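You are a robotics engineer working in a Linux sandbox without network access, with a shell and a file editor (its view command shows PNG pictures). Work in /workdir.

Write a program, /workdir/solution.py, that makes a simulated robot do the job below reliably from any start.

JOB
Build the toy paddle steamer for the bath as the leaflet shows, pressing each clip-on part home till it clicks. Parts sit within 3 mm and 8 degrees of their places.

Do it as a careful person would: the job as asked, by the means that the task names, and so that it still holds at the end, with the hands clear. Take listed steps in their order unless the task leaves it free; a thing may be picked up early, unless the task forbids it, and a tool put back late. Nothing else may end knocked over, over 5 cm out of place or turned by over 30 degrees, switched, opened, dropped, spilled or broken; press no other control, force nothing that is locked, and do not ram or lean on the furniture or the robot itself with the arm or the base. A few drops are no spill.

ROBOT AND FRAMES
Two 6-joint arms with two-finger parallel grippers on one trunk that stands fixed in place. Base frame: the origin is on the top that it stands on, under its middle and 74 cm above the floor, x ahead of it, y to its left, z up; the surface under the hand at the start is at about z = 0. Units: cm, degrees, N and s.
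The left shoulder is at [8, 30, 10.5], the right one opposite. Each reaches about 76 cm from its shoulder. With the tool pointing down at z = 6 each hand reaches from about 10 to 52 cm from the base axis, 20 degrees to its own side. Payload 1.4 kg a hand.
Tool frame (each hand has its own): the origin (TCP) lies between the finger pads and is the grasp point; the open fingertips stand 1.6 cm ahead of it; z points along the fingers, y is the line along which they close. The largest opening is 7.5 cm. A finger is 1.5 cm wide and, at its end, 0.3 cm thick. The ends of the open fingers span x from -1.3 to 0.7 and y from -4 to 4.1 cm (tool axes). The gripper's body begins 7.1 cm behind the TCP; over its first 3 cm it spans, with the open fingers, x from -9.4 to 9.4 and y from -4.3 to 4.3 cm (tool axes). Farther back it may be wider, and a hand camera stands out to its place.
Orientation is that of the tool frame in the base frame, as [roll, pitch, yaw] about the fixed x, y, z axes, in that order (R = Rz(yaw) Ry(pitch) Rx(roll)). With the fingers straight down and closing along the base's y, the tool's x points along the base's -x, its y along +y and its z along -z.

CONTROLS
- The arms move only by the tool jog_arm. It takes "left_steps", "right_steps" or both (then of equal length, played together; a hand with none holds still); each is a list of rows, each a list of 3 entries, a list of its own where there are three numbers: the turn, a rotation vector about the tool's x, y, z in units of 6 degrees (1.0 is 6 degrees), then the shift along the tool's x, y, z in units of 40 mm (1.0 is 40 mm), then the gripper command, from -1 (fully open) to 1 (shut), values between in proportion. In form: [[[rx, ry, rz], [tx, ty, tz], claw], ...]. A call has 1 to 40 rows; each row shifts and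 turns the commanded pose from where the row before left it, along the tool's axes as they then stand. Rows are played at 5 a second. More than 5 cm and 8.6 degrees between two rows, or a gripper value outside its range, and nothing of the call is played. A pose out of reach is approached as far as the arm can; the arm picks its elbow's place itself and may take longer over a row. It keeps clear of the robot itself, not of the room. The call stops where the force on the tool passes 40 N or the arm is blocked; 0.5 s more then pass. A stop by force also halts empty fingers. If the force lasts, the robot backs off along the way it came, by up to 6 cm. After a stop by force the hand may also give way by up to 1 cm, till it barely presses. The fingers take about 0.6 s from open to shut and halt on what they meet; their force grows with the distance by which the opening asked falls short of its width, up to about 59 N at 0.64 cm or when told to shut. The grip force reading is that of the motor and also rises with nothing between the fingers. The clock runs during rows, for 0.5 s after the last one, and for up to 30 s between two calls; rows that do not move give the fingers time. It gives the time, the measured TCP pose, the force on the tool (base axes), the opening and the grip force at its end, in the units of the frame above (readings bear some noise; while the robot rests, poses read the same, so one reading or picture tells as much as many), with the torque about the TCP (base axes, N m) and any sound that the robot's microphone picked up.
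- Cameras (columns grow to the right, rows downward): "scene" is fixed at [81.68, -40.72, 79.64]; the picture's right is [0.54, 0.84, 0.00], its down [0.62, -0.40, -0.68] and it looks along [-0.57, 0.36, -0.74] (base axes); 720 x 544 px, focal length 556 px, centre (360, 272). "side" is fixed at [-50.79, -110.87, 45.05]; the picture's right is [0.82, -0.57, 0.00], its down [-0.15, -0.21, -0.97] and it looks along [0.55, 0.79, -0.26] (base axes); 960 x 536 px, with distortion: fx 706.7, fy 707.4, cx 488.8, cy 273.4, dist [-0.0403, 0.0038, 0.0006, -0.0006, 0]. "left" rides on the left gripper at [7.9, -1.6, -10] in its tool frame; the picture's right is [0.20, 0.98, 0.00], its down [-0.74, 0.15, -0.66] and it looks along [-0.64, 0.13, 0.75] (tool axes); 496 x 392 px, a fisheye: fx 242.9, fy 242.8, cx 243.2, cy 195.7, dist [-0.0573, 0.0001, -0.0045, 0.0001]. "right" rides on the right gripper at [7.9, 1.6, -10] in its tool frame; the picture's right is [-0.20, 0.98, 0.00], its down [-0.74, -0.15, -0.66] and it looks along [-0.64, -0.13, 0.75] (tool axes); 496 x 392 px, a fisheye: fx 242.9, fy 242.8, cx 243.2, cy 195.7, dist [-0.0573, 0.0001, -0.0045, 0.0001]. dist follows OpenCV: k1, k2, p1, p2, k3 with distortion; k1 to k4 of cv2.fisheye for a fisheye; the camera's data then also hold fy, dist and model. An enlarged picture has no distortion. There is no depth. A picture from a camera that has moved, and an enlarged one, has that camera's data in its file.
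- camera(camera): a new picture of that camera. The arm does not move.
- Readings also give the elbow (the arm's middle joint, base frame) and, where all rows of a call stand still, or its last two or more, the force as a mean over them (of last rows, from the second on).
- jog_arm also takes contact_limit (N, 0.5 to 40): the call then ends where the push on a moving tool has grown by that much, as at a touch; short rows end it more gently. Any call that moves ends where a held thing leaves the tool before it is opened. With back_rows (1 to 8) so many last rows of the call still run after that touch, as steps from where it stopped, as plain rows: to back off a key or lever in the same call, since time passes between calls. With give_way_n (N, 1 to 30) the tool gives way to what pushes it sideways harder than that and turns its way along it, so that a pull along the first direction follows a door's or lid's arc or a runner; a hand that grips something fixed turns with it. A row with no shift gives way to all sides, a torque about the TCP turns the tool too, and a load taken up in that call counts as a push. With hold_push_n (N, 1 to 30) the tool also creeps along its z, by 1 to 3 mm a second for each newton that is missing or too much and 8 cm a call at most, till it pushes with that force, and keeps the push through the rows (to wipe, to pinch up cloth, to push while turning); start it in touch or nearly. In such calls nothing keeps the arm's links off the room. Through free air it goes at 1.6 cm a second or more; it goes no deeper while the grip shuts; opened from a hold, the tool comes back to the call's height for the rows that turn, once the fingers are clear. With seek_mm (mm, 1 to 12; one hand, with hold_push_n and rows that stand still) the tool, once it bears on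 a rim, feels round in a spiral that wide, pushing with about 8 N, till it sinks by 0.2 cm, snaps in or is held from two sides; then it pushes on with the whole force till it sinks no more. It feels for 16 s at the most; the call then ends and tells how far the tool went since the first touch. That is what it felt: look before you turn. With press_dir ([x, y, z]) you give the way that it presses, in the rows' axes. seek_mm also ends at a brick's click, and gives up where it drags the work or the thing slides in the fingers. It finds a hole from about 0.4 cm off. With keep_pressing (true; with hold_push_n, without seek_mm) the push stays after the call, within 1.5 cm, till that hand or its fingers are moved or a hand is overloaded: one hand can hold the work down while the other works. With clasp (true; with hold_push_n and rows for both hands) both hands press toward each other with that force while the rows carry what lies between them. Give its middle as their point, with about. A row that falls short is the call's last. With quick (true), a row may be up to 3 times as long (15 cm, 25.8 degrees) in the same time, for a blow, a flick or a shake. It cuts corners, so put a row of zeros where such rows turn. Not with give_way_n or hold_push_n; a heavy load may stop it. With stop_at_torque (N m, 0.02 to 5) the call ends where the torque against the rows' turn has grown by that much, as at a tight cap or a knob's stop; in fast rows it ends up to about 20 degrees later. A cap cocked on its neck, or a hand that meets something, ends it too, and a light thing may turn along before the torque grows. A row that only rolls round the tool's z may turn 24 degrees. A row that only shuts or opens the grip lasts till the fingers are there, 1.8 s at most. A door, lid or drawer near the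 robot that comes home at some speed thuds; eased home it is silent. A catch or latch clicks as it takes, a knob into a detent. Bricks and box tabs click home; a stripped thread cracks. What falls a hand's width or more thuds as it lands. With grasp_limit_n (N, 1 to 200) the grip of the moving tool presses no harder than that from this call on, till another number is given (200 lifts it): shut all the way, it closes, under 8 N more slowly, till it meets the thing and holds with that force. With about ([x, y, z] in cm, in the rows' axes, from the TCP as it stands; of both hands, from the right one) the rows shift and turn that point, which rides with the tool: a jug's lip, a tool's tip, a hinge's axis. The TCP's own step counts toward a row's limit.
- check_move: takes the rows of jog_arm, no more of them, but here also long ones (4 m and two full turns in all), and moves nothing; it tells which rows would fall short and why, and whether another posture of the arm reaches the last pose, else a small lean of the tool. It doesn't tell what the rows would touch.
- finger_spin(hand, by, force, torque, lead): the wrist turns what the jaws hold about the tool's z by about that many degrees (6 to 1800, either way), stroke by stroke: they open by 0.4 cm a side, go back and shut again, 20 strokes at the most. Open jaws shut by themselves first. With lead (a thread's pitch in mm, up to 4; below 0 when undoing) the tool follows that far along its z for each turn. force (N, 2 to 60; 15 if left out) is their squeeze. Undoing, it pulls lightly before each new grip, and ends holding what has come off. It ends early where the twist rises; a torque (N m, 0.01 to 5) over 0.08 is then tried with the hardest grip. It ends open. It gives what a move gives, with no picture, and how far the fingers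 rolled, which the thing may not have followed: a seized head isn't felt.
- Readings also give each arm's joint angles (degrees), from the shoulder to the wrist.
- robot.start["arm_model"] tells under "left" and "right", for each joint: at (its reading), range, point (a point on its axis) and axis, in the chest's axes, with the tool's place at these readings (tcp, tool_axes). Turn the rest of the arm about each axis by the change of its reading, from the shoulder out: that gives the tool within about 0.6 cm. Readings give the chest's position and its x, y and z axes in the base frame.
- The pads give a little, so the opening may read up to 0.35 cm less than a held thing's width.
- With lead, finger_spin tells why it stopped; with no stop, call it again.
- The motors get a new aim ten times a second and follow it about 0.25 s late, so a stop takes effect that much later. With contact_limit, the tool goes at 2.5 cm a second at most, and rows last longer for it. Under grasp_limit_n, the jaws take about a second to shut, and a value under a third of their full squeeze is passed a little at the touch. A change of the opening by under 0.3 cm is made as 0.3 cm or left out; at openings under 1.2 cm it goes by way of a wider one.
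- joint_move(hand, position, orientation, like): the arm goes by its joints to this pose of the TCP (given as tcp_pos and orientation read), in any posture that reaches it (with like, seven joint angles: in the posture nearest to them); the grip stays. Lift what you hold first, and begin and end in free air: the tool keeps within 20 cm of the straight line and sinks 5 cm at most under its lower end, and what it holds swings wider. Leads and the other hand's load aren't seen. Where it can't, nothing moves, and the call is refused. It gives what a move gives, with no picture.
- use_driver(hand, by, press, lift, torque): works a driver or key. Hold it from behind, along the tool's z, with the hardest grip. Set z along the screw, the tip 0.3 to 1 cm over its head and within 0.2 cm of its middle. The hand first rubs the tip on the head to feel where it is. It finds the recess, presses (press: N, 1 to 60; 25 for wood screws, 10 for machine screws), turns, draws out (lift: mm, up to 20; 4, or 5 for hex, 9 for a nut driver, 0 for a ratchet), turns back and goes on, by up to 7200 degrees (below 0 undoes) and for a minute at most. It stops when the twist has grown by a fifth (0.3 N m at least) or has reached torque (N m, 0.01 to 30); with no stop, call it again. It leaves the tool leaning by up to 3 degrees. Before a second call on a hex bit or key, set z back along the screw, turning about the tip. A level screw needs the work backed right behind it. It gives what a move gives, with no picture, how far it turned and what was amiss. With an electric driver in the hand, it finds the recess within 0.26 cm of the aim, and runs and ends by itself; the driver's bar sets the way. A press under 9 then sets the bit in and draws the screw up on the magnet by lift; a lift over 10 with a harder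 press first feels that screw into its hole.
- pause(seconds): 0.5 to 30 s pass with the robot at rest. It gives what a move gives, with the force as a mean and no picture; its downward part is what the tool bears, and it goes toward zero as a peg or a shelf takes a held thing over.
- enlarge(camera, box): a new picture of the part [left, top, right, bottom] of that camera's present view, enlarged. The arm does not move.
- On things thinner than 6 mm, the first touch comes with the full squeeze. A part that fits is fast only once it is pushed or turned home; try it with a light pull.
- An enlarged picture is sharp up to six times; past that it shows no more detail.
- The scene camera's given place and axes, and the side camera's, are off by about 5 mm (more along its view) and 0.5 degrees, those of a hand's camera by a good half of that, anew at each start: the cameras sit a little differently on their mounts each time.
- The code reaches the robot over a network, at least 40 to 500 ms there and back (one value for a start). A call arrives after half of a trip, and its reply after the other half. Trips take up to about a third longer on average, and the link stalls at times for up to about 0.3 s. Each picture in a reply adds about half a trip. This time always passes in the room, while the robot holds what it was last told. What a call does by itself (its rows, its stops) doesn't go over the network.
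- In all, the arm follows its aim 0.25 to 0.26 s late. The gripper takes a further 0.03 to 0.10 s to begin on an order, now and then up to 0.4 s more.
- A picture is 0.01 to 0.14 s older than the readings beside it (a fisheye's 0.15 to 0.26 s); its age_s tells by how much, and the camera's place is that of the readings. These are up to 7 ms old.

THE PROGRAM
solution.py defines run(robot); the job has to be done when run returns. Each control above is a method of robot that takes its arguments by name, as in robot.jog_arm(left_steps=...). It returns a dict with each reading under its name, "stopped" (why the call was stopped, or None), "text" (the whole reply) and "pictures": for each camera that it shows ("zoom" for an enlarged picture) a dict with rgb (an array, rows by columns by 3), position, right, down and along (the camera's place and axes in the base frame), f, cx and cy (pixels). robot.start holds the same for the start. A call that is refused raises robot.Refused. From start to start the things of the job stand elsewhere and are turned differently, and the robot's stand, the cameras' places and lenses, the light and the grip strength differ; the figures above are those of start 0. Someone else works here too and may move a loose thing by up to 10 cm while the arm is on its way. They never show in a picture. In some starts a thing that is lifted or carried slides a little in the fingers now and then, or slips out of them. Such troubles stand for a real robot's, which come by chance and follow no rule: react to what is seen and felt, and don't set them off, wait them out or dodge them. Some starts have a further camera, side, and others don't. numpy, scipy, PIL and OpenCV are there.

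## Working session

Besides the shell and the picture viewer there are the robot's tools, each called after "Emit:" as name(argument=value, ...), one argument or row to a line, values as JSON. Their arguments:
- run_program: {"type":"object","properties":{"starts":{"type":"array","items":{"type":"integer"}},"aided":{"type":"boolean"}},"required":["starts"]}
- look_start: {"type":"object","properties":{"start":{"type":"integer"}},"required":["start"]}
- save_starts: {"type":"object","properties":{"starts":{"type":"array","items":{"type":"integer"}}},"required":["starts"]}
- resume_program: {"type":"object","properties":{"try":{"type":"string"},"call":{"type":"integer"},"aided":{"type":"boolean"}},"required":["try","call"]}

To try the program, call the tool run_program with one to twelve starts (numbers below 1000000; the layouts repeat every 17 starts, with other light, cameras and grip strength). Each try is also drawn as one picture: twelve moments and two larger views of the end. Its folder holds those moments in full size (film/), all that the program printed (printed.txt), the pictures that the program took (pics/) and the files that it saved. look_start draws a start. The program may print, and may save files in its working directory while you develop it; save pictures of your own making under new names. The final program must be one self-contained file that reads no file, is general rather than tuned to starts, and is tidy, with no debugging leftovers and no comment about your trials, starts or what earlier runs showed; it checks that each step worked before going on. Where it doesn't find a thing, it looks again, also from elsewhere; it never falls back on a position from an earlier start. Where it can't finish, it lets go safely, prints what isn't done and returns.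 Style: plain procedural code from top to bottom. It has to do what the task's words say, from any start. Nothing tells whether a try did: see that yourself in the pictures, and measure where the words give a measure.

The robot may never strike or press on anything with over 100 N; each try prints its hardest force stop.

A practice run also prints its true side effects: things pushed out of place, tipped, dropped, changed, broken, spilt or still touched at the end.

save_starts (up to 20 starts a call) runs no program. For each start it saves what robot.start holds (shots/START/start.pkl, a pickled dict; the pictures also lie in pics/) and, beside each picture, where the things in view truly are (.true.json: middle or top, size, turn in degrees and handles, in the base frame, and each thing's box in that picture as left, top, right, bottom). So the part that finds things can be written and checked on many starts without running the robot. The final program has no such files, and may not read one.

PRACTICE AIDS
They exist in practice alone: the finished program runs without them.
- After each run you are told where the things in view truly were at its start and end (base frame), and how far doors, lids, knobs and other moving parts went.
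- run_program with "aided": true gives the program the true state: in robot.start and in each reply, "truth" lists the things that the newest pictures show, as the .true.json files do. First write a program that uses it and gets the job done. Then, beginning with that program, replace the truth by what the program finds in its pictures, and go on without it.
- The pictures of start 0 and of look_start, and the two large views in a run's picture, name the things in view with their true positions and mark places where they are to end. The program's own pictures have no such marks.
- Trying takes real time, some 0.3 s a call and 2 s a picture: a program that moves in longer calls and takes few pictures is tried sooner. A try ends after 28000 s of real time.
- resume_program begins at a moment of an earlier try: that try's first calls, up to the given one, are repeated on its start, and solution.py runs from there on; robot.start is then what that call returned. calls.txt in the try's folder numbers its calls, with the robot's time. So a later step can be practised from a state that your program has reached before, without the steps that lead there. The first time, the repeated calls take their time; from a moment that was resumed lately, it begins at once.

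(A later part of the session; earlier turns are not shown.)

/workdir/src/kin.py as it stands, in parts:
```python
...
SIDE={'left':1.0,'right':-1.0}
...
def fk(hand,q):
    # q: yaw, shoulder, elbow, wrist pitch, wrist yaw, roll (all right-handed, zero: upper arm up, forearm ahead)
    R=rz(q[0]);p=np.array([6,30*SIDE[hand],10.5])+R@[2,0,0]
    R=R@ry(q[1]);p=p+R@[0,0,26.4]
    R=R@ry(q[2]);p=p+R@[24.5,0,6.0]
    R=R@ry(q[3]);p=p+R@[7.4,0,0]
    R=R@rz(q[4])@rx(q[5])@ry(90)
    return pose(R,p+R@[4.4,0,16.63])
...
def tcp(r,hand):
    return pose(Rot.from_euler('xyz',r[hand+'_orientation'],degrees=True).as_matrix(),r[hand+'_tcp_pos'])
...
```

View /workdir/v/leaf.jpg

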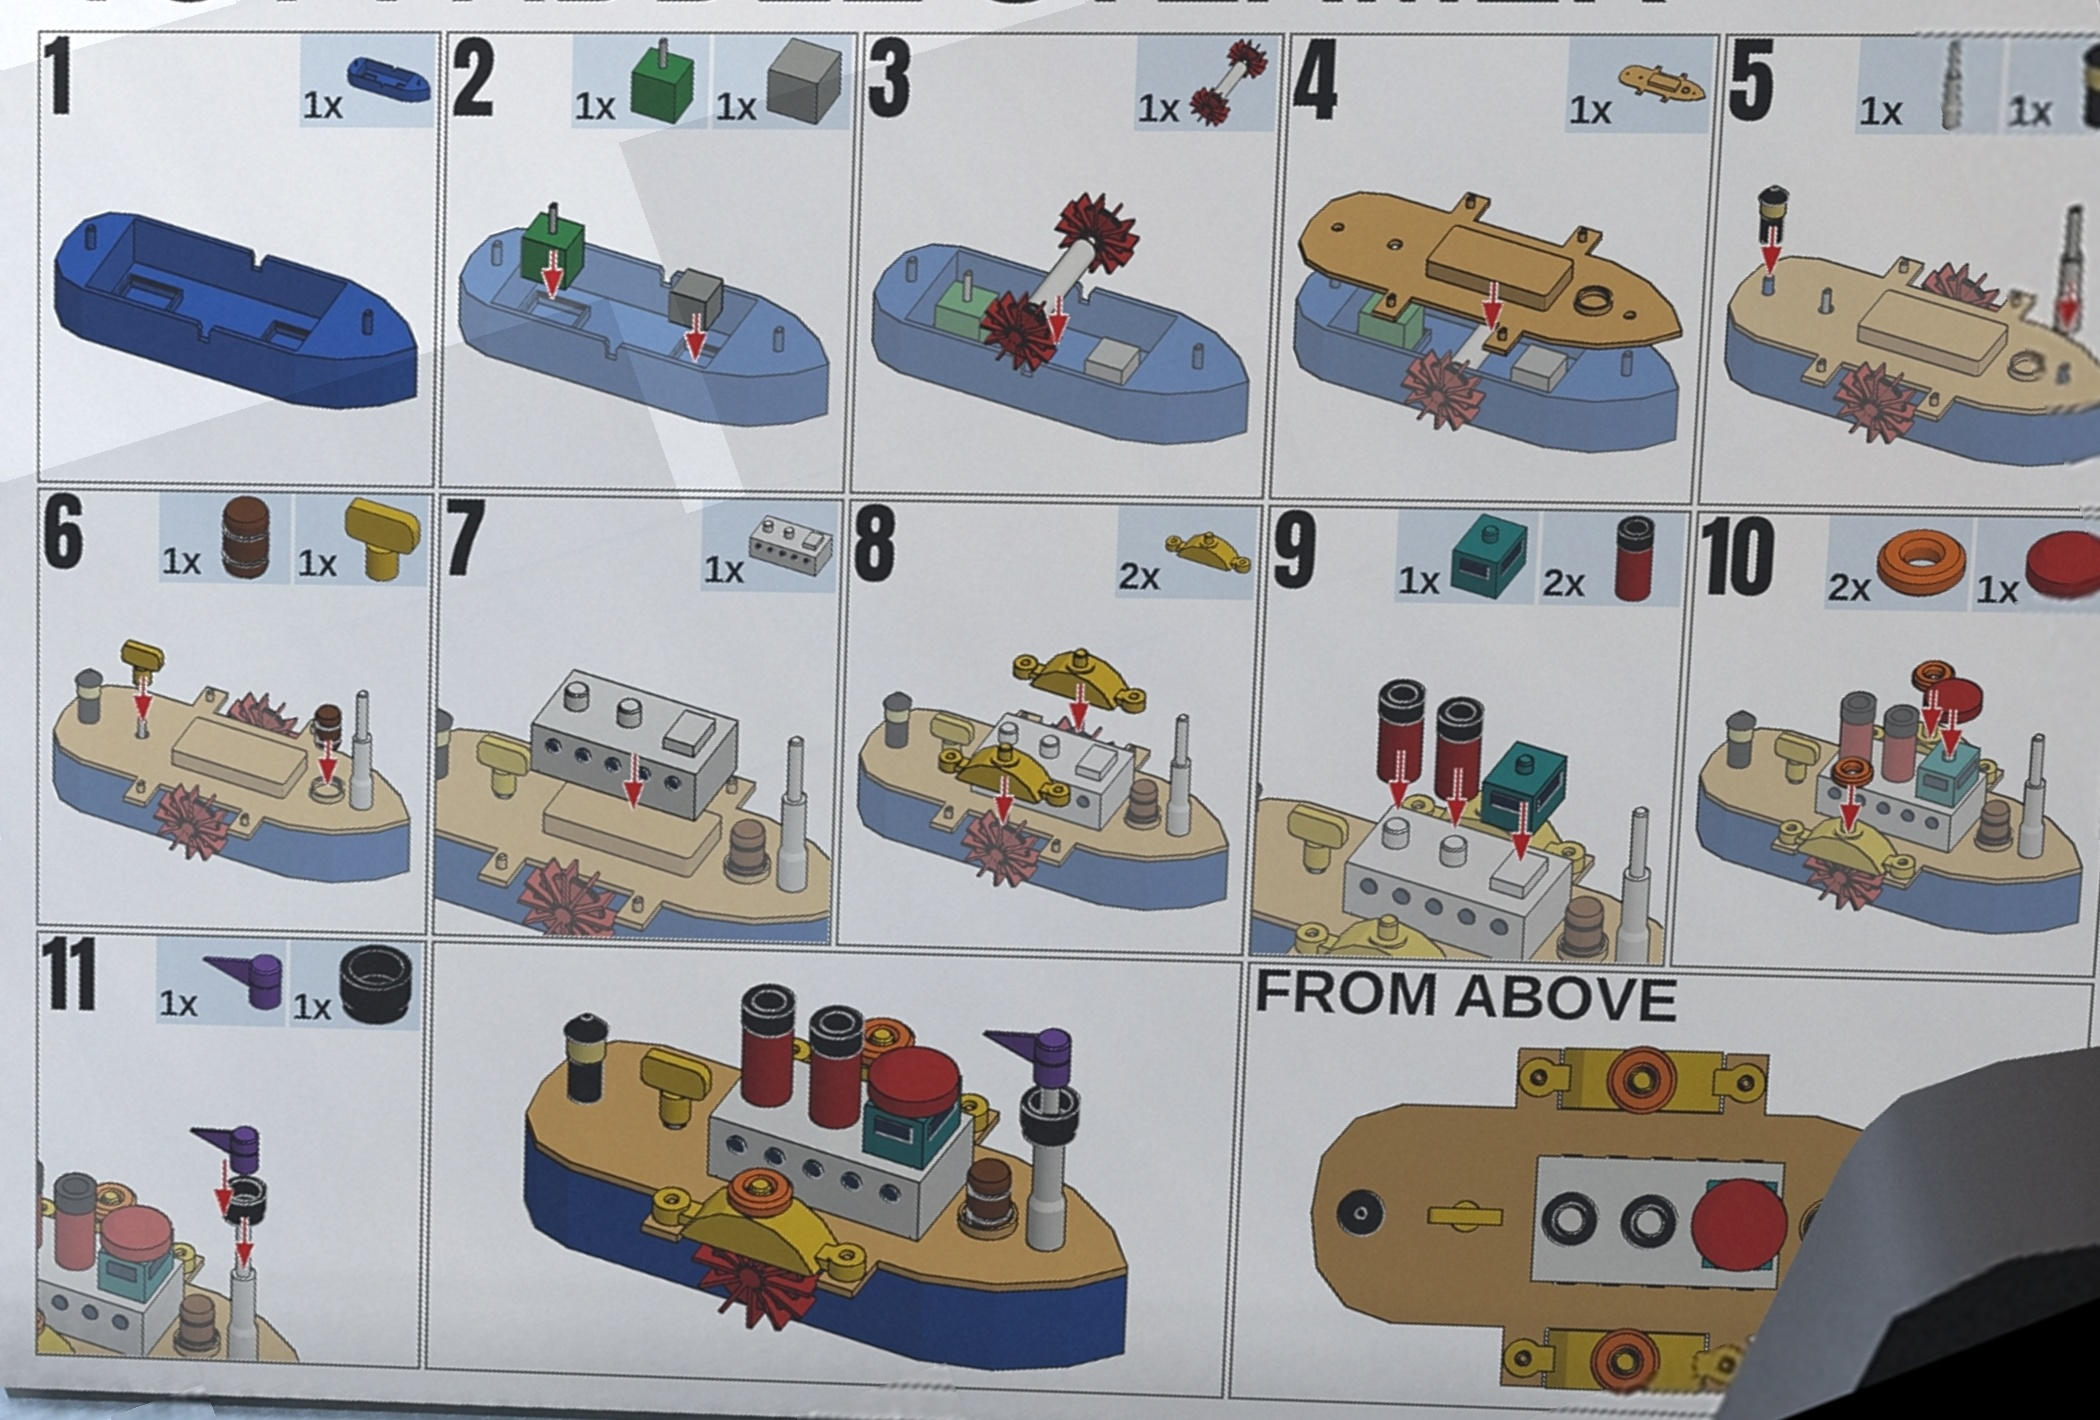

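```bash
cd /workdir
cat > solution.py <<'E'
import numpy as np, time, os, sys, json
sys.path.insert(0,'/workdir/src')
from kin import *
np.set_printoptions(precision=2,suppress=True)
def proj(p,X):
    d=np.array(X)-p['position']; return np.array([p['cx']+p['f']*d@p['right']/(d@p['along']),p['cy']+p['f']*d@p['down']/(d@p['along'])])
def run(robot):
    print(time.time())
    r=robot.start
    json.dump(r['truth'],open('truth.json','w'))
    print(r['truth'][:1] if isinstance(r['truth'],list) else r['truth'].keys())
    for h in('left','right'):
        T=fk(h,[SIDE[h]*85,0,0,70,0,0])
        r=robot.joint_move(hand=h,position=T[:3,3].tolist(),orientation=Rot.from_matrix(T[:3,:3]).as_euler('xyz',degrees=True).tolist())
    r=robot.camera(camera='scene');p=r['pictures']['scene']
    pts=np.array([proj(p,(x,y,z)) for x in(8,56) for y in(-58,48) for z in (0,8)])
    lo=np.maximum(pts.min(0),0);hi=np.minimum(pts.max(0),[720,544])
    import cv2
    m=np.zeros((544,720),np.uint8);cv2.fillConvexPoly(m,cv2.convexHull(pts.astype(np.int32)),1)
    for v in range(int(lo[1]),int(hi[1]),85):
        for u in range(int(lo[0]),int(hi[0]),115):
            u0=min(u,720-120);v0=min(v,544-90)
            if m[v0:v0+90,u0:u0+120].mean()>.15:
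                robot.enlarge(camera='scene',box=[u0,v0,u0+120,v0+90])
    print(time.time())
E
```

```text
(no output)
```

Emit:
run_program(
  starts=[2,3,4,7],
  aided=true,
)

```text
start 2: the program ran to its end; ended at 14 s after 27 calls; force stops 0; side effects: none; picture: runs/005_start2/film.png
truly, at the start (base frame, cm): ballast weight middle [36.2, 13.4, 2.1], turned -67.0 degrees; clockwork motor middle [46.0, 23.6, 3.2], turned -37.0 degrees; paddle shaft middle [43.4, 3.4, 3.5], turned -90.0 degrees; boat deck middle [28.6, -17.5, 2.5], turned -90.0 degrees; life ring middle [21.0, 18.2, 1.1], turned -104.0 degrees; life ring middle [22.3, 3.1, 1.3], turned -160.0 degrees; cargo barrel middle [45.8, 10.8, 2.2], turned -62.0 degrees; lookout basket middle [29.6, -1.3, 1.7], turned -46.0 degrees; winding knob middle [52.4, 8.8, 0.8], turned -38.0 degrees; boat cabin middle [47.2, -43.9, 2.9], turned 7.0 degrees; paddle guard middle [31.8, -42.2, 2.1], turned 51.0 degrees; boat funnel middle [40.8, -32.7, 1.9], turned 82.0 degrees; paddle guard middle [21.3, -41.9, 2.1], turned 146.0 degrees; boat funnel middle [38.9, -46.9, 1.9], turned 19.0 degrees; wheelhouse middle [50.8, -53.3, 2.4], turned 91.0 degrees; wheelhouse roof middle [37.4, -55.2, 1.7], turned 143.0 degrees
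truly, at the end (base frame, cm): ballast weight middle [36.2, 13.4, 2.1], turned -67.0 degrees; clockwork motor middle [46.0, 23.6, 3.2], turned -37.0 degrees; paddle shaft middle [43.4, 3.4, 3.5], turned -90.0 degrees; boat deck middle [28.6, -17.5, 2.5], turned -90.0 degrees; life ring middle [21.0, 18.2, 1.1], turned -104.0 degrees; life ring middle [22.3, 3.1, 1.3], turned -160.0 degrees; cargo barrel middle [45.8, 10.8, 2.2], turned -62.0 degrees; lookout basket middle [29.6, -1.3, 1.7], turned -46.0 degrees; winding knob middle [52.4, 8.8, 0.8], turned -38.0 degrees; boat cabin middle [47.2, -43.9, 2.9], turned 7.0 degrees; paddle guard middle [31.8, -42.2, 2.1], turned 51.0 degrees; boat funnel middle [40.8, -32.7, 1.9], turned 82.0 degrees; paddle guard middle [21.3, -41.9, 2.1], turned 146.0 degrees; boat funnel middle [38.9, -46.9, 1.9], turned 19.0 degrees; wheelhouse middle [50.8, -53.3, 2.4], turned 91.0 degrees; wheelhouse roof middle [37.4, -55.2, 1.7], turned 143.0 degrees
1798637512.121064
[{'name': 'ballast weight', 'centre': [36.2, 13.4, 2.1], 'size': [2.6, 2.6, 2.4], 'yaw': -67.0, 'tilt': 0, 'foot_top_z': [0.9, 3.3]}]
1798637540.25381

start 3: the program ran to its end; ended at 12 s after 29 calls; force stops 0; side effects: none; picture: runs/005_start3/film.png
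truly, at the start (base frame, cm): ballast weight middle [38.9, 33.0, 2.1], turned 57.0 degrees; clockwork motor middle [53.8, 27.6, 3.1], turned 14.0 degrees; paddle shaft middle [35.8, 14.9, 3.5], turned -98.0 degrees; boat deck middle [28.6, -2.5, 2.5], turned -90.0 degrees; life ring middle [31.0, 33.5, 1.3], turned -64.0 degrees; life ring middle [28.9, 26.5, 1.3], turned -120.0 degrees; cargo barrel middle [45.6, 21.9, 2.2], turned 139.0 degrees; lookout basket middle [15.4, 16.1, 0.8], turned -97.0 degrees; winding knob middle [43.9, 28.3, 1.5], turned 51.0 degrees; boat cabin middle [47.4, -25.0, 2.9], turned -90.0 degrees; paddle guard middle [31.4, -24.5, 2.4], turned -90.0 degrees; boat funnel middle [39.4, -22.0, 3.2], turned -90.0 degrees; paddle guard middle [23.9, -39.0, 2.1], turned 22.0 degrees; boat funnel middle [36.2, -34.1, 1.9], turned 70.0 degrees; wheelhouse middle [53.0, -26.6, 1.5], turned -176.0 degrees; wheelhouse roof middle [41.3, -36.4, 1.7], turned 101.0 degrees
truly, at the end (base frame, cm): ballast weight middle [38.9, 33.0, 2.1], turned 57.0 degrees; clockwork motor middle [53.8, 27.6, 3.1], turned 14.0 degrees; paddle shaft middle [35.8, 14.9, 3.5], turned -98.0 degrees; boat deck middle [28.6, -2.5, 2.5], turned -90.0 degrees; life ring middle [31.0, 33.5, 1.3], turned -64.0 degrees; life ring middle [28.9, 26.5, 1.3], turned -120.0 degrees; cargo barrel middle [45.6, 21.9, 2.2], turned 139.0 degrees; lookout basket middle [15.4, 16.1, 0.8], turned -97.0 degrees; winding knob middle [43.9, 28.3, 1.5], turned 51.0 degrees; boat cabin middle [47.4, -25.0, 2.9], turned -90.0 degrees; paddle guard middle [31.4, -24.5, 2.4], turned -90.0 degrees; boat funnel middle [39.4, -22.0, 3.2], turned -90.0 degrees; paddle guard middle [23.9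, -39.0, 2.1], turned 22.0 degrees; boat funnel middle [36.2, -34.1, 1.9], turned 70.0 degrees; wheelhouse middle [53.0, -26.6, 1.5], turned -176.0 degrees; wheelhouse roof middle [41.3, -36.4, 1.7], turned 101.0 degrees
1798637513.0495768
[{'name': 'ballast weight', 'centre': [38.9, 33.0, 2.1], 'size': [2.6, 2.6, 2.4], 'yaw': 57.0, 'tilt': 0, 'foot_top_z': [0.9, 3.3]}]
1798637541.0176957

start 4: the program ran to its end; ended at 9 s after 24 calls; force stops 0; side effects: none; picture: runs/005_start4/film.png
truly, at the start (base frame, cm): ballast weight middle [32.5, 15.8, 2.1], turned 106.0 degrees; clockwork motor middle [47.3, 28.6, 3.6], turned 102.0 degrees; paddle shaft middle [43.4, 13.4, 3.5], turned -90.0 degrees; boat deck middle [28.6, -7.5, 2.5], turned -90.0 degrees; life ring middle [16.5, 7.7, 0.4], turned 96.0 degrees; life ring middle [10.0, 16.0, 0.4], turned 135.0 degrees; cargo barrel middle [52.5, 17.4, 1.3], turned -107.0 degrees; lookout basket middle [27.3, 31.3, 1.7], turned 3.0 degrees; winding knob middle [38.3, 26.5, 1.5], turned -157.0 degrees; boat cabin middle [47.6, -33.1, 2.9], turned 79.0 degrees; paddle guard middle [36.3, -36.2, 2.1], turned 179.0 degrees; boat funnel middle [50.0, -18.0, 1.9], turned 164.0 degrees; paddle guard middle [17.1, -19.4, 1.2], turned 140.0 degrees; boat funnel middle [45.2, -43.7, 1.9], turned -33.0 degrees; wheelhouse middle [50.6, -42.6, 2.4], turned 161.0 degrees; wheelhouse roof middle [31.9, -24.6, 1.7], turned 23.0 degrees
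truly, at the end (base frame, cm): ballast weight middle [32.5, 15.8, 2.1], turned 106.0 degrees; clockwork motor middle [47.3, 28.6, 3.6], turned 102.0 degrees; paddle shaft middle [43.4, 13.4, 3.5], turned -90.0 degrees; boat deck middle [28.6, -7.5, 2.5], turned -90.0 degrees; life ring middle [16.5, 7.7, 0.4], turned 96.0 degrees; life ring middle [10.0, 16.0, 0.4], turned 135.0 degrees; cargo barrel middle [52.5, 17.4, 1.3], turned -107.0 degrees; lookout basket middle [27.3, 31.3, 1.7], turned 3.0 degrees; winding knob middle [38.3, 26.5, 1.5], turned -157.0 degrees; boat cabin middle [47.6, -33.1, 2.9], turned 79.0 degrees; paddle guard middle [36.3, -36.2, 2.1], turned 179.0 degrees; boat funnel middle [50.0, -18.0, 1.9], turned 164.0 degrees; paddle guard middle [17.1, -19.4, 1.2], turned 140.0 degrees; boat funnel middle [45.2, -43.7, 1.9], turned -33.0 degrees; wheelhouse middle [50.6, -42.6, 2.4], turned 161.0 degrees; wheelhouse roof middle [31.9, -24.6, 1.7], turned 23.0 degrees
1798637512.8874764
[{'name': 'ballast weight', 'centre': [32.5, 15.8, 2.1], 'size': [2.6, 2.6, 2.4], 'yaw': 106.0, 'tilt': 0, 'foot_top_z': [0.9, 3.3]}]
1798637534.8238585

start 7: the program ran to its end; ended at 7 s after 24 calls; force stops 0; side effects: none; picture: runs/005_start7/film.png
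truly, at the start (base frame, cm): ballast weight middle [53.9, 38.0, 1.3], turned -56.0 degrees; clockwork motor middle [47.4, 26.0, 3.6], turned -90.0 degrees; paddle shaft middle [43.4, 18.4, 3.5], turned -90.0 degrees; boat deck middle [28.6, -2.5, 2.5], turned -90.0 degrees; life ring middle [28.8, 26.9, 1.3], turned -35.0 degrees; life ring middle [29.2, 41.8, 0.4], turned -105.0 degrees; cargo barrel middle [36.8, 29.6, 2.2], turned 142.0 degrees; lookout basket middle [14.4, 16.1, 0.8], turned -161.0 degrees; winding knob middle [38.2, 34.9, 1.5], turned -87.0 degrees; boat cabin middle [47.4, -25.0, 2.9], turned -90.0 degrees; paddle guard middle [31.4, -24.5, 2.4], turned -90.0 degrees; boat funnel middle [42.0, -24.9, 1.9], turned -80.0 degrees; paddle guard middle [16.2, -4.9, 1.2], turned 85.0 degrees; boat funnel middle [40.6, -34.5, 1.9], turned 22.0 degrees; wheelhouse middle [36.7, -40.4, 2.4], turned 48.0 degrees; wheelhouse roof middle [49.8, -42.3, 1.3], turned 49.0 degrees
truly, at the end (base frame, cm): ballast weight middle [53.9, 38.0, 1.3], turned -56.0 degrees; clockwork motor middle [47.4, 26.0, 3.6], turned -90.0 degrees; paddle shaft middle [43.4, 18.4, 3.5], turned -90.0 degrees; boat deck middle [28.6, -2.5, 2.5], turned -90.0 degrees; life ring middle [28.8, 26.9, 1.3], turned -35.0 degrees; life ring middle [29.2, 41.8, 0.4], turned -105.0 degrees; cargo barrel middle [36.8, 29.6, 2.2], turned 142.0 degrees; lookout basket middle [14.4, 16.1, 0.8], turned -161.0 degrees; winding knob middle [38.2, 34.9, 1.5], turned -87.0 degrees; boat cabin middle [47.4, -25.0, 2.9], turned -90.0 degrees; paddle guard middle [31.4, -24.5, 2.4], turned -90.0 degrees; boat funnel middle [42.0, -24.9, 1.9], turned -80.0 degrees; paddle guard middle [16.2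, -4.9, 1.2], turned 85.0 degrees; boat funnel middle [40.6, -34.5, 1.9], turned 22.0 degrees; wheelhouse middle [36.7, -40.4, 2.4], turned 48.0 degrees; wheelhouse roof middle [49.8, -42.3, 1.3], turned 49.0 degrees
1798637512.422169
[{'name': 'ballast weight', 'centre': [53.9, 38.0, 1.3], 'size': [2.6, 2.6, 2.4], 'yaw': -56.0, 'tilt': 90, 'foot_top_z': [0.0, 2.6]}]
1798637532.36866
```

```bash
cd /workdir; ls runs; for d in runs/00[5-8]*; do ls $d/pics | grep -c zoom.png; cat $d/printed.txt | cut -c1-200; done
```

```text
002_start3
003_start5
004_start5
005_start2
005_start3
005_start4
005_start7
24
1798637512.121064
[{'name': 'ballast weight', 'centre': [36.2, 13.4, 2.1], 'size': [2.6, 2.6, 2.4], 'yaw': -67.0, 'tilt': 0, 'foot_top_z': [0.9, 3.3]}]
1798637540.25381
26
1798637513.0495768
[{'name': 'ballast weight', 'centre': [38.9, 33.0, 2.1], 'size': [2.6, 2.6, 2.4], 'yaw': 57.0, 'tilt': 0, 'foot_top_z': [0.9, 3.3]}]
1798637541.0176957
21
1798637512.8874764
[{'name': 'ballast weight', 'centre': [32.5, 15.8, 2.1], 'size': [2.6, 2.6, 2.4], 'yaw': 106.0, 'tilt': 0, 'foot_top_z': [0.9, 3.3]}]
1798637534.8238585
21
1798637512.422169
[{'name': 'ballast weight', 'centre': [53.9, 38.0, 1.3], 'size': [2.6, 2.6, 2.4], 'yaw': -56.0, 'tilt': 90, 'foot_top_z': [0.0, 2.6]}]
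1798637532.36866
```

```bash
cd /workdir; cat > src/util.py <<'E'
import cv2,json,glob,numpy as np,os
def load(f):
    j=json.load(open(f[:-4]+'.json'))
    for k in('position','right','down','along'): j[k]=np.array(j[k])
    j['rgb']=cv2.imread(f)[:,:,::-1].copy();j['file']=f
    return j
def proj(p,X):
    d=np.array(X,float)-p['position']; return np.stack([p['cx']+p['f']*(d@p['right'])/(d@p['along']),p['cy']+p['f']*(d@p['down'])/(d@p['along'])],-1)
def back(p,uv,z):
    d=p['along']+p['right']*(uv[0]-p['cx'])/p['f']+p['down']*(uv[1]-p['cy'])/p['f'];return p['position']+d*(z-p['position'][2])/d[2]
_m={}
def mosaic(run):
    if run in _m: return _m[run]
    ps=[load(f) for f in sorted(glob.glob(run+'/pics/*zoom.png'))]
    sc=load(sorted(glob.glob(run+'/pics/*scene.png'))[-1])
    big=cv2.resize(sc['rgb'],None,fx=6,fy=6,interpolation=cv2.INTER_CUBIC)
    P=dict(sc,rgb=big,f=sc['f']*6,cx=sc['cx']*6,cy=sc['cy']*6)
    for p in ps:
        if abs(p['f']/P['f']-1)>.01 or np.abs(p['position']-P['position']).max()>.1: continue
        u,v=int(round(P['cx']-p['cx'])),int(round(P['cy']-p['cy']));h,w=p['rgb'].shape[:2]
        u0,v0=max(u,0),max(v,0);u1,v1=min(u+w,big.shape[1]),min(v+h,big.shape[0])
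        big[v0:v1,u0:u1]=p['rgb'][v0-v:v1-v,u0-u:u1-u]
    _m[run]=P;return P
def crop(p,X,size,out=360,asp=1.0):
    c=proj(p,X);s=size*p['f']/((np.array(X)-p['position'])@p['along']);k=out/s
    M=np.array([[k,0,out/2-k*c[0]],[0,k,out*asp/2-k*c[1]]])
    return dict(p,rgb=cv2.warpAffine(p['rgb'],M,(out,int(out*asp)),flags=cv2.INTER_CUBIC),f=p['f']*k,cx=k*p['cx']+M[0,2],cy=k*p['cy']+M[1,2])
def sheet(ims,cols,f):
    h=max(i.shape[0] for i in ims);w=max(i.shape[1] for i in ims);rows=-(-len(ims)//cols)
    W=np.zeros((rows*h,cols*w,3),np.uint8)
    for k,i in enumerate(ims): W[k//cols*h:k//cols*h+i.shape[0],k%cols*w:k%cols*w+i.shape[1]]=i
    cv2.imwrite(f,W[:,:,::-1])
E
python3 - <<'E'
import sys;sys.path.insert(0,'src')
from util import *
for s in (2,7):
    P=mosaic(f'runs/005_start{s}')
    pts=proj(P,[(x,y,z) for x in(10,54) for y in(-58,44) for z in (0,8)]);lo=np.maximum(pts.min(0),0).astype(int);hi=pts.max(0).astype(int)
    im=P['rgb'][lo[1]:hi[1],lo[0]:hi[0]];print(im.shape)
    cv2.imwrite(f'v/mos{s}.jpg',cv2.resize(im,None,fx=1900/im.shape[1],fy=1900/im.shape[1],interpolation=cv2.INTER_AREA)[:,:,::-1])
E
```

```text
(2014, 4074, 3)
(2858, 3227, 3)
```

View /workdir/v/mos2.jpg

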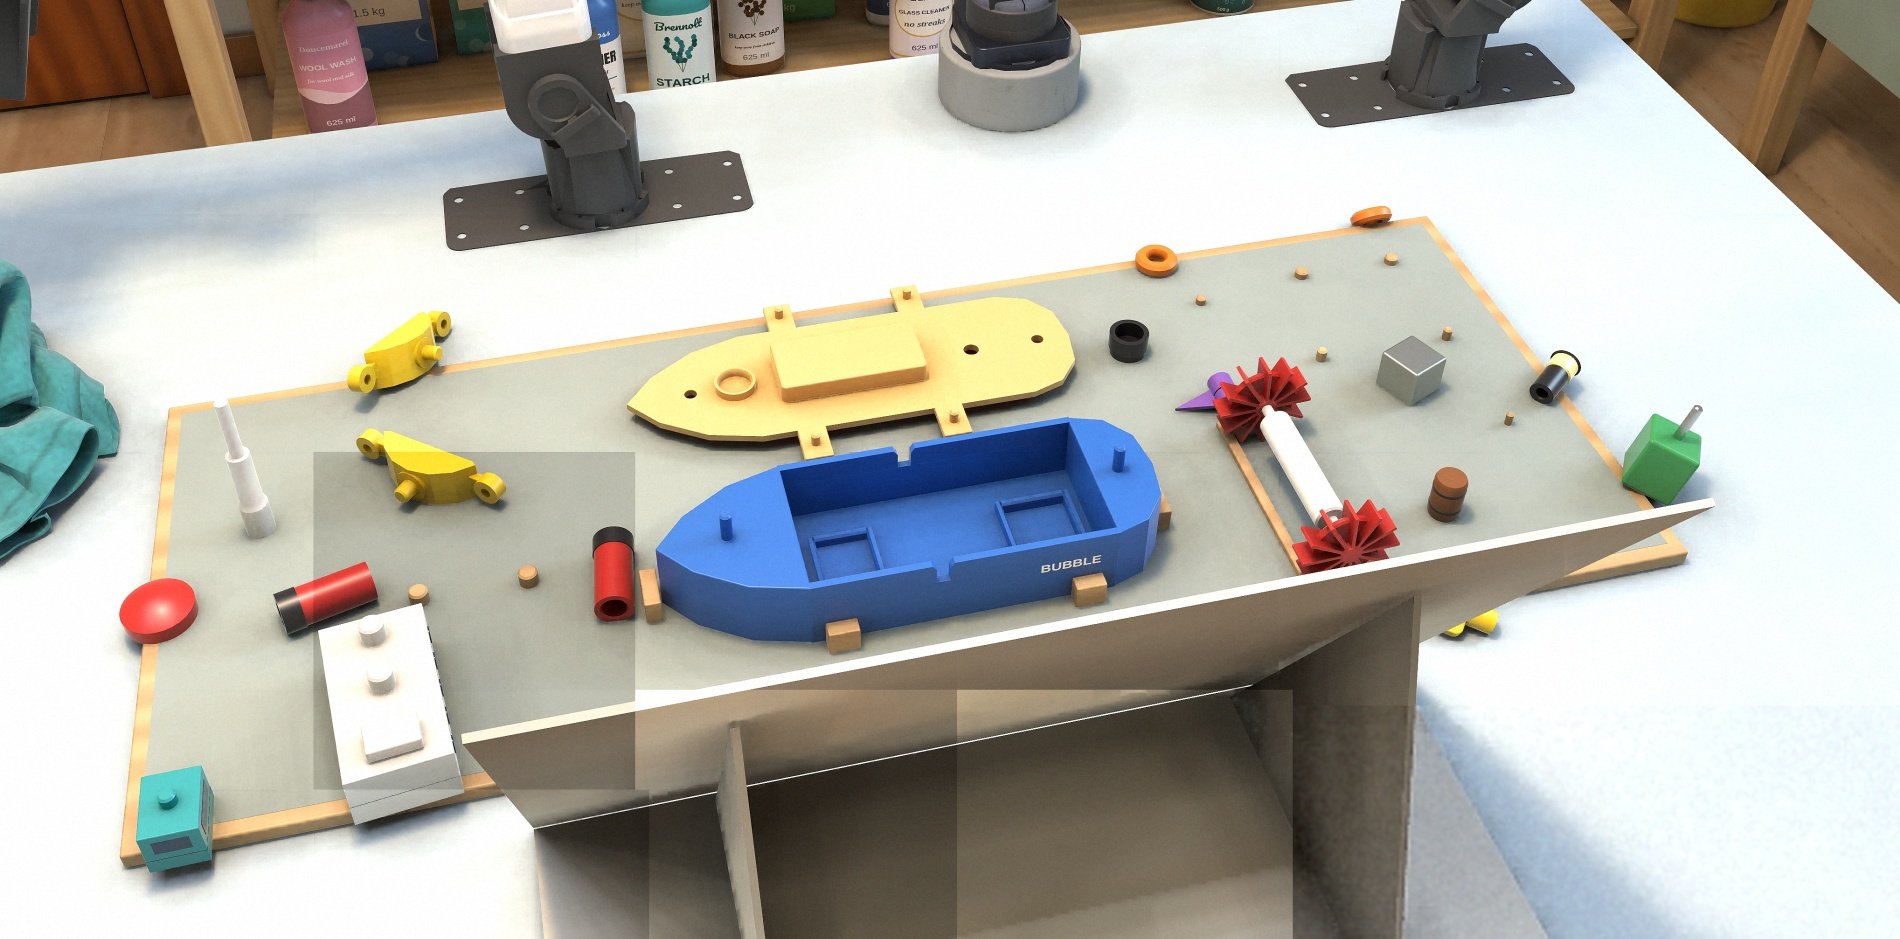

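```bash
cd /workdir; cat > solution.py <<'E'
import numpy as np, time, os, sys, json, pickle
sys.path.insert(0,'/workdir/src')
from kin import *
from util import proj
np.set_printoptions(precision=2,suppress=True)
LOG=[]
def jm(robot,h,T):
    return robot.joint_move(hand=h,position=T[:3,3].tolist(),orientation=Rot.from_matrix(T[:3,:3]).as_euler('xyz',degrees=True).tolist())
def zoom(robot,cam,p,X,size):
    c=proj(p,X);s=max(size*p['f']/((np.array(X)-p['position'])@p['along']),120)
    u=int(np.clip(c[0]-s/2,0,p['rgb'].shape[1]-s-1));v=int(np.clip(c[1]-s*.375,0,p['rgb'].shape[0]-s*.75-1))
    return robot.enlarge(camera=cam,box=[u,v,int(u+s),int(v+s*.75)])
def run(robot):
    r=robot.start;P=r['pictures']
    T=fk('right',[-85,0,0,70,0,0]);jm(robot,'right',T)
    for roll,claw in((0,-1),(90,-1),(0,1),(90,1),(-90,0)):
        T=fk('left',[0,10,0,60,0,roll]);r=jm(robot,'left',T)
        r=robot.jog_arm(left_steps=[[[0,0,0],[0,0,0],claw]]*4)
        print(r['left_tcp_pos'],r['left_orientation'],r['left_finger_gap'],r['left_joint angles'])
        T=tcp(r,'left')
        zoom(robot,'side',P['side'],(T@[0,0,-8,1])[:3],36)
        zoom(robot,'side',P['side'],(T@[0,0,-3,1])[:3],15)
        robot.enlarge(camera='left',box=[130,80,360,310])
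    for box in([0,0,496,392],[0,0,120,120],[200,150,280,230],[330,20,450,120],[100,40,400,240]):
        z=robot.enlarge(camera='left',box=box)['pictures']['zoom'];print(box,{k:(v if k!='rgb' else v.shape) for k,v in z.items()})
    z=robot.camera(camera='left')['pictures']['left'];print({k:(v if k!='rgb' else v.shape) for k,v in z.items()})
E
```

```text
(no output)
```

Emit:
run_program(
  starts=[4],
)

```text
start 4: the program ran to its end; ended at 22 s after 32 calls; force stops 0; side effects: none; picture: runs/006_start4/film.png
truly, at the start (base frame, cm): ballast weight middle [32.5, 15.8, 2.1], turned 106.0 degrees; clockwork motor middle [47.3, 28.6, 3.6], turned 102.0 degrees; paddle shaft middle [43.4, 13.4, 3.5], turned -90.0 degrees; boat deck middle [28.6, -7.5, 2.5], turned -90.0 degrees; life ring middle [16.5, 7.7, 0.4], turned 96.0 degrees; life ring middle [10.0, 16.0, 0.4], turned 135.0 degrees; cargo barrel middle [52.5, 17.4, 1.3], turned -107.0 degrees; lookout basket middle [27.3, 31.3, 1.7], turned 3.0 degrees; winding knob middle [38.3, 26.5, 1.5], turned -157.0 degrees; boat cabin middle [47.6, -33.1, 2.9], turned 79.0 degrees; paddle guard middle [36.3, -36.2, 2.1], turned 179.0 degrees; boat funnel middle [50.0, -18.0, 1.9], turned 164.0 degrees; paddle guard middle [17.1, -19.4, 1.2], turned 140.0 degrees; boat funnel middle [45.2, -43.7, 1.9], turned -33.0 degrees; wheelhouse middle [50.6, -42.6, 2.4], turned 161.0 degrees; wheelhouse roof middle [31.9, -24.6, 1.7], turned 23.0 degrees
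truly, at the end (base frame, cm): ballast weight middle [32.5, 15.8, 2.1], turned 106.0 degrees; clockwork motor middle [47.3, 28.6, 3.6], turned 102.0 degrees; paddle shaft middle [43.4, 13.4, 3.5], turned -90.0 degrees; boat deck middle [28.6, -7.5, 2.5], turned -90.0 degrees; life ring middle [16.5, 7.7, 0.4], turned 96.0 degrees; life ring middle [10.0, 16.0, 0.4], turned 135.0 degrees; cargo barrel middle [52.5, 17.4, 1.3], turned -107.0 degrees; lookout basket middle [27.3, 31.3, 1.7], turned 3.0 degrees; winding knob middle [38.3, 26.5, 1.5], turned -157.0 degrees; boat cabin middle [47.6, -33.1, 2.9], turned 79.0 degrees; paddle guard middle [36.3, -36.2, 2.1], turned 179.0 degrees; boat funnel middle [50.0, -18.0, 1.9], turned 164.0 degrees; paddle guard middle [17.1, -19.4, 1.2], turned 140.0 degrees; boat funnel middle [45.2, -43.7, 1.9], turned -33.0 degrees; wheelhouse middle [50.6, -42.6, 2.4], turned 161.0 degrees; wheelhouse roof middle [31.9, -24.6, 1.7], turned 23.0 degrees
[41.66, 29.9, 13.99] [-179.5, 19.2, -179.5] 7.49 [0.0, 10.3, 0.0, 89.7, 60.8, 89.6, 0.5]
[45.78, 34.3, 15.38] [160.5, 0.4, 90.3] 7.49 [0.0, 10.1, 0.0, 90.2, 60.3, 89.7, -89.5]
[41.73, 29.9, 14.01] [180.0, 19.7, 179.4] 0.0 [0.1, 10.1, 0.0, 90.0, 60.3, 89.8, -0.5]
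[45.86, 34.33, 15.46] [160.4, 0.4, 90.5] 0.0 [0.0, 10.1, 0.0, 90.0, 60.3, 89.8, -89.4]
[45.98, 25.51, 15.69] [-160.0, -0.1, -90.7] 3.81 [0.0, 10.2, 0.0, 89.6, 60.3, 89.7, 89.3]
[0, 0, 496, 392] {'position': array([43.98, 17.76, 25.71]), 'right': array([-0.92, -0.19, -0.33]), 'down': array([-0.36,  0.74,  0.56]), 'along': array([ 0.14,  0.64, -0.75]), 'f': 115.6, 'cx': 247.8, 'cy': 247.8, 'age_s': 0.208, 'rgb': (496, 496, 3)}
[0, 0, 120, 120] {'position': array([43.98, 17.76, 25.7 ]), 'right': array([-0.92, -0.19, -0.33]), 'down': array([-0.36,  0.74,  0.56]), 'along': array([ 0.14,  0.64, -0.75]), 'f': 278.7, 'cx': 597.5, 'cy': 597.5, 'age_s': 0.206, 'rgb': (496, 496, 3)}
[200, 150, 280, 230] {'position': array([43.98, 17.76, 25.7 ]), 'right': array([-0.92, -0.19, -0.33]), 'down': array([-0.36,  0.74,  0.56]), 'along': array([ 0.14,  0.64, -0.75]), 'f': 1470.0, 'cx': 268.0, 'cy': 284.2, 'age_s': 0.224, 'rgb': (496, 496, 3)}
[330, 20, 450, 120] {'position': array([43.98, 17.76, 25.7 ]), 'right': array([-0.92, -0.19, -0.33]), 'down': array([-0.36,  0.74,  0.56]), 'along': array([ 0.14,  0.64, -0.75]), 'f': 275.3, 'cx': -94.5, 'cy': 590.2, 'age_s': 0.208, 'rgb': (496, 496, 3)}
[100, 40, 400, 240] {'position': array([43.98, 17.76, 25.7 ]), 'right': array([-0.92, -0.19, -0.33]), 'down': array([-0.36,  0.74,  0.56]), 'along': array([ 0.14,  0.64, -0.75]), 'f': 260.0, 'cx': 229.8, 'cy': 350.9, 'age_s': 0.216, 'rgb': (496, 496, 3)}
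{'position': array([43.98, 17.76, 25.7 ]), 'right': array([-0.92, -0.19, -0.33]), 'down': array([-0.36,  0.74,  0.56]), 'along': array([ 0.14,  0.64, -0.75]), 'f': 242.9, 'cx': 243.2, 'cy': 195.7, 'fy': 242.8, 'dist': array([-0.06,  0.  , -0.  ,  0.  ]), 'model': 'fisheye', 'age_s': 0.214, 'rgb': (392, 496, 3)}
```

```bash
cd /workdir; head -5 runs/006_start4/printed.txt; python3 - <<'E'
import sys;sys.path.insert(0,'src')
from util import *
fs=sorted(glob.glob('runs/006_start4/pics/*zoom.png'))
ims=[load(f)['rgb'] for f in fs];print([i.shape for i in ims])
sheet([ims[i] for i in(0,3,1,4,7,10)],2,'v/a.jpg')
sheet([ims[i] for i in(2,8,14,15,16,19)],3,'v/b.jpg')
E
```

```text
[41.66, 29.9, 13.99] [-179.5, 19.2, -179.5] 7.49 [0.0, 10.3, 0.0, 89.7, 60.8, 89.6, 0.5]
[45.78, 34.3, 15.38] [160.5, 0.4, 90.3] 7.49 [0.0, 10.1, 0.0, 90.2, 60.3, 89.7, -89.5]
[41.73, 29.9, 14.01] [180.0, 19.7, 179.4] 0.0 [0.1, 10.1, 0.0, 90.0, 60.3, 89.8, -0.5]
[45.86, 34.33, 15.46] [160.4, 0.4, 90.5] 0.0 [0.0, 10.1, 0.0, 90.0, 60.3, 89.8, -89.4]
[45.98, 25.51, 15.69] [-160.0, -0.1, -90.7] 3.81 [0.0, 10.2, 0.0, 89.6, 60.3, 89.7, 89.3]
[(538, 960, 3), (538, 960, 3), (496, 496, 3), (538, 960, 3), (538, 960, 3), (496, 496, 3), (538, 960, 3), (538, 960, 3), (496, 496, 3), (538, 960, 3), (538, 960, 3), (496, 496, 3), (538, 960, 3), (538, 960, 3), (496, 496, 3), (496, 496, 3), (496, 496, 3), (496, 496, 3), (496, 496, 3), (496, 496, 3)]
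```

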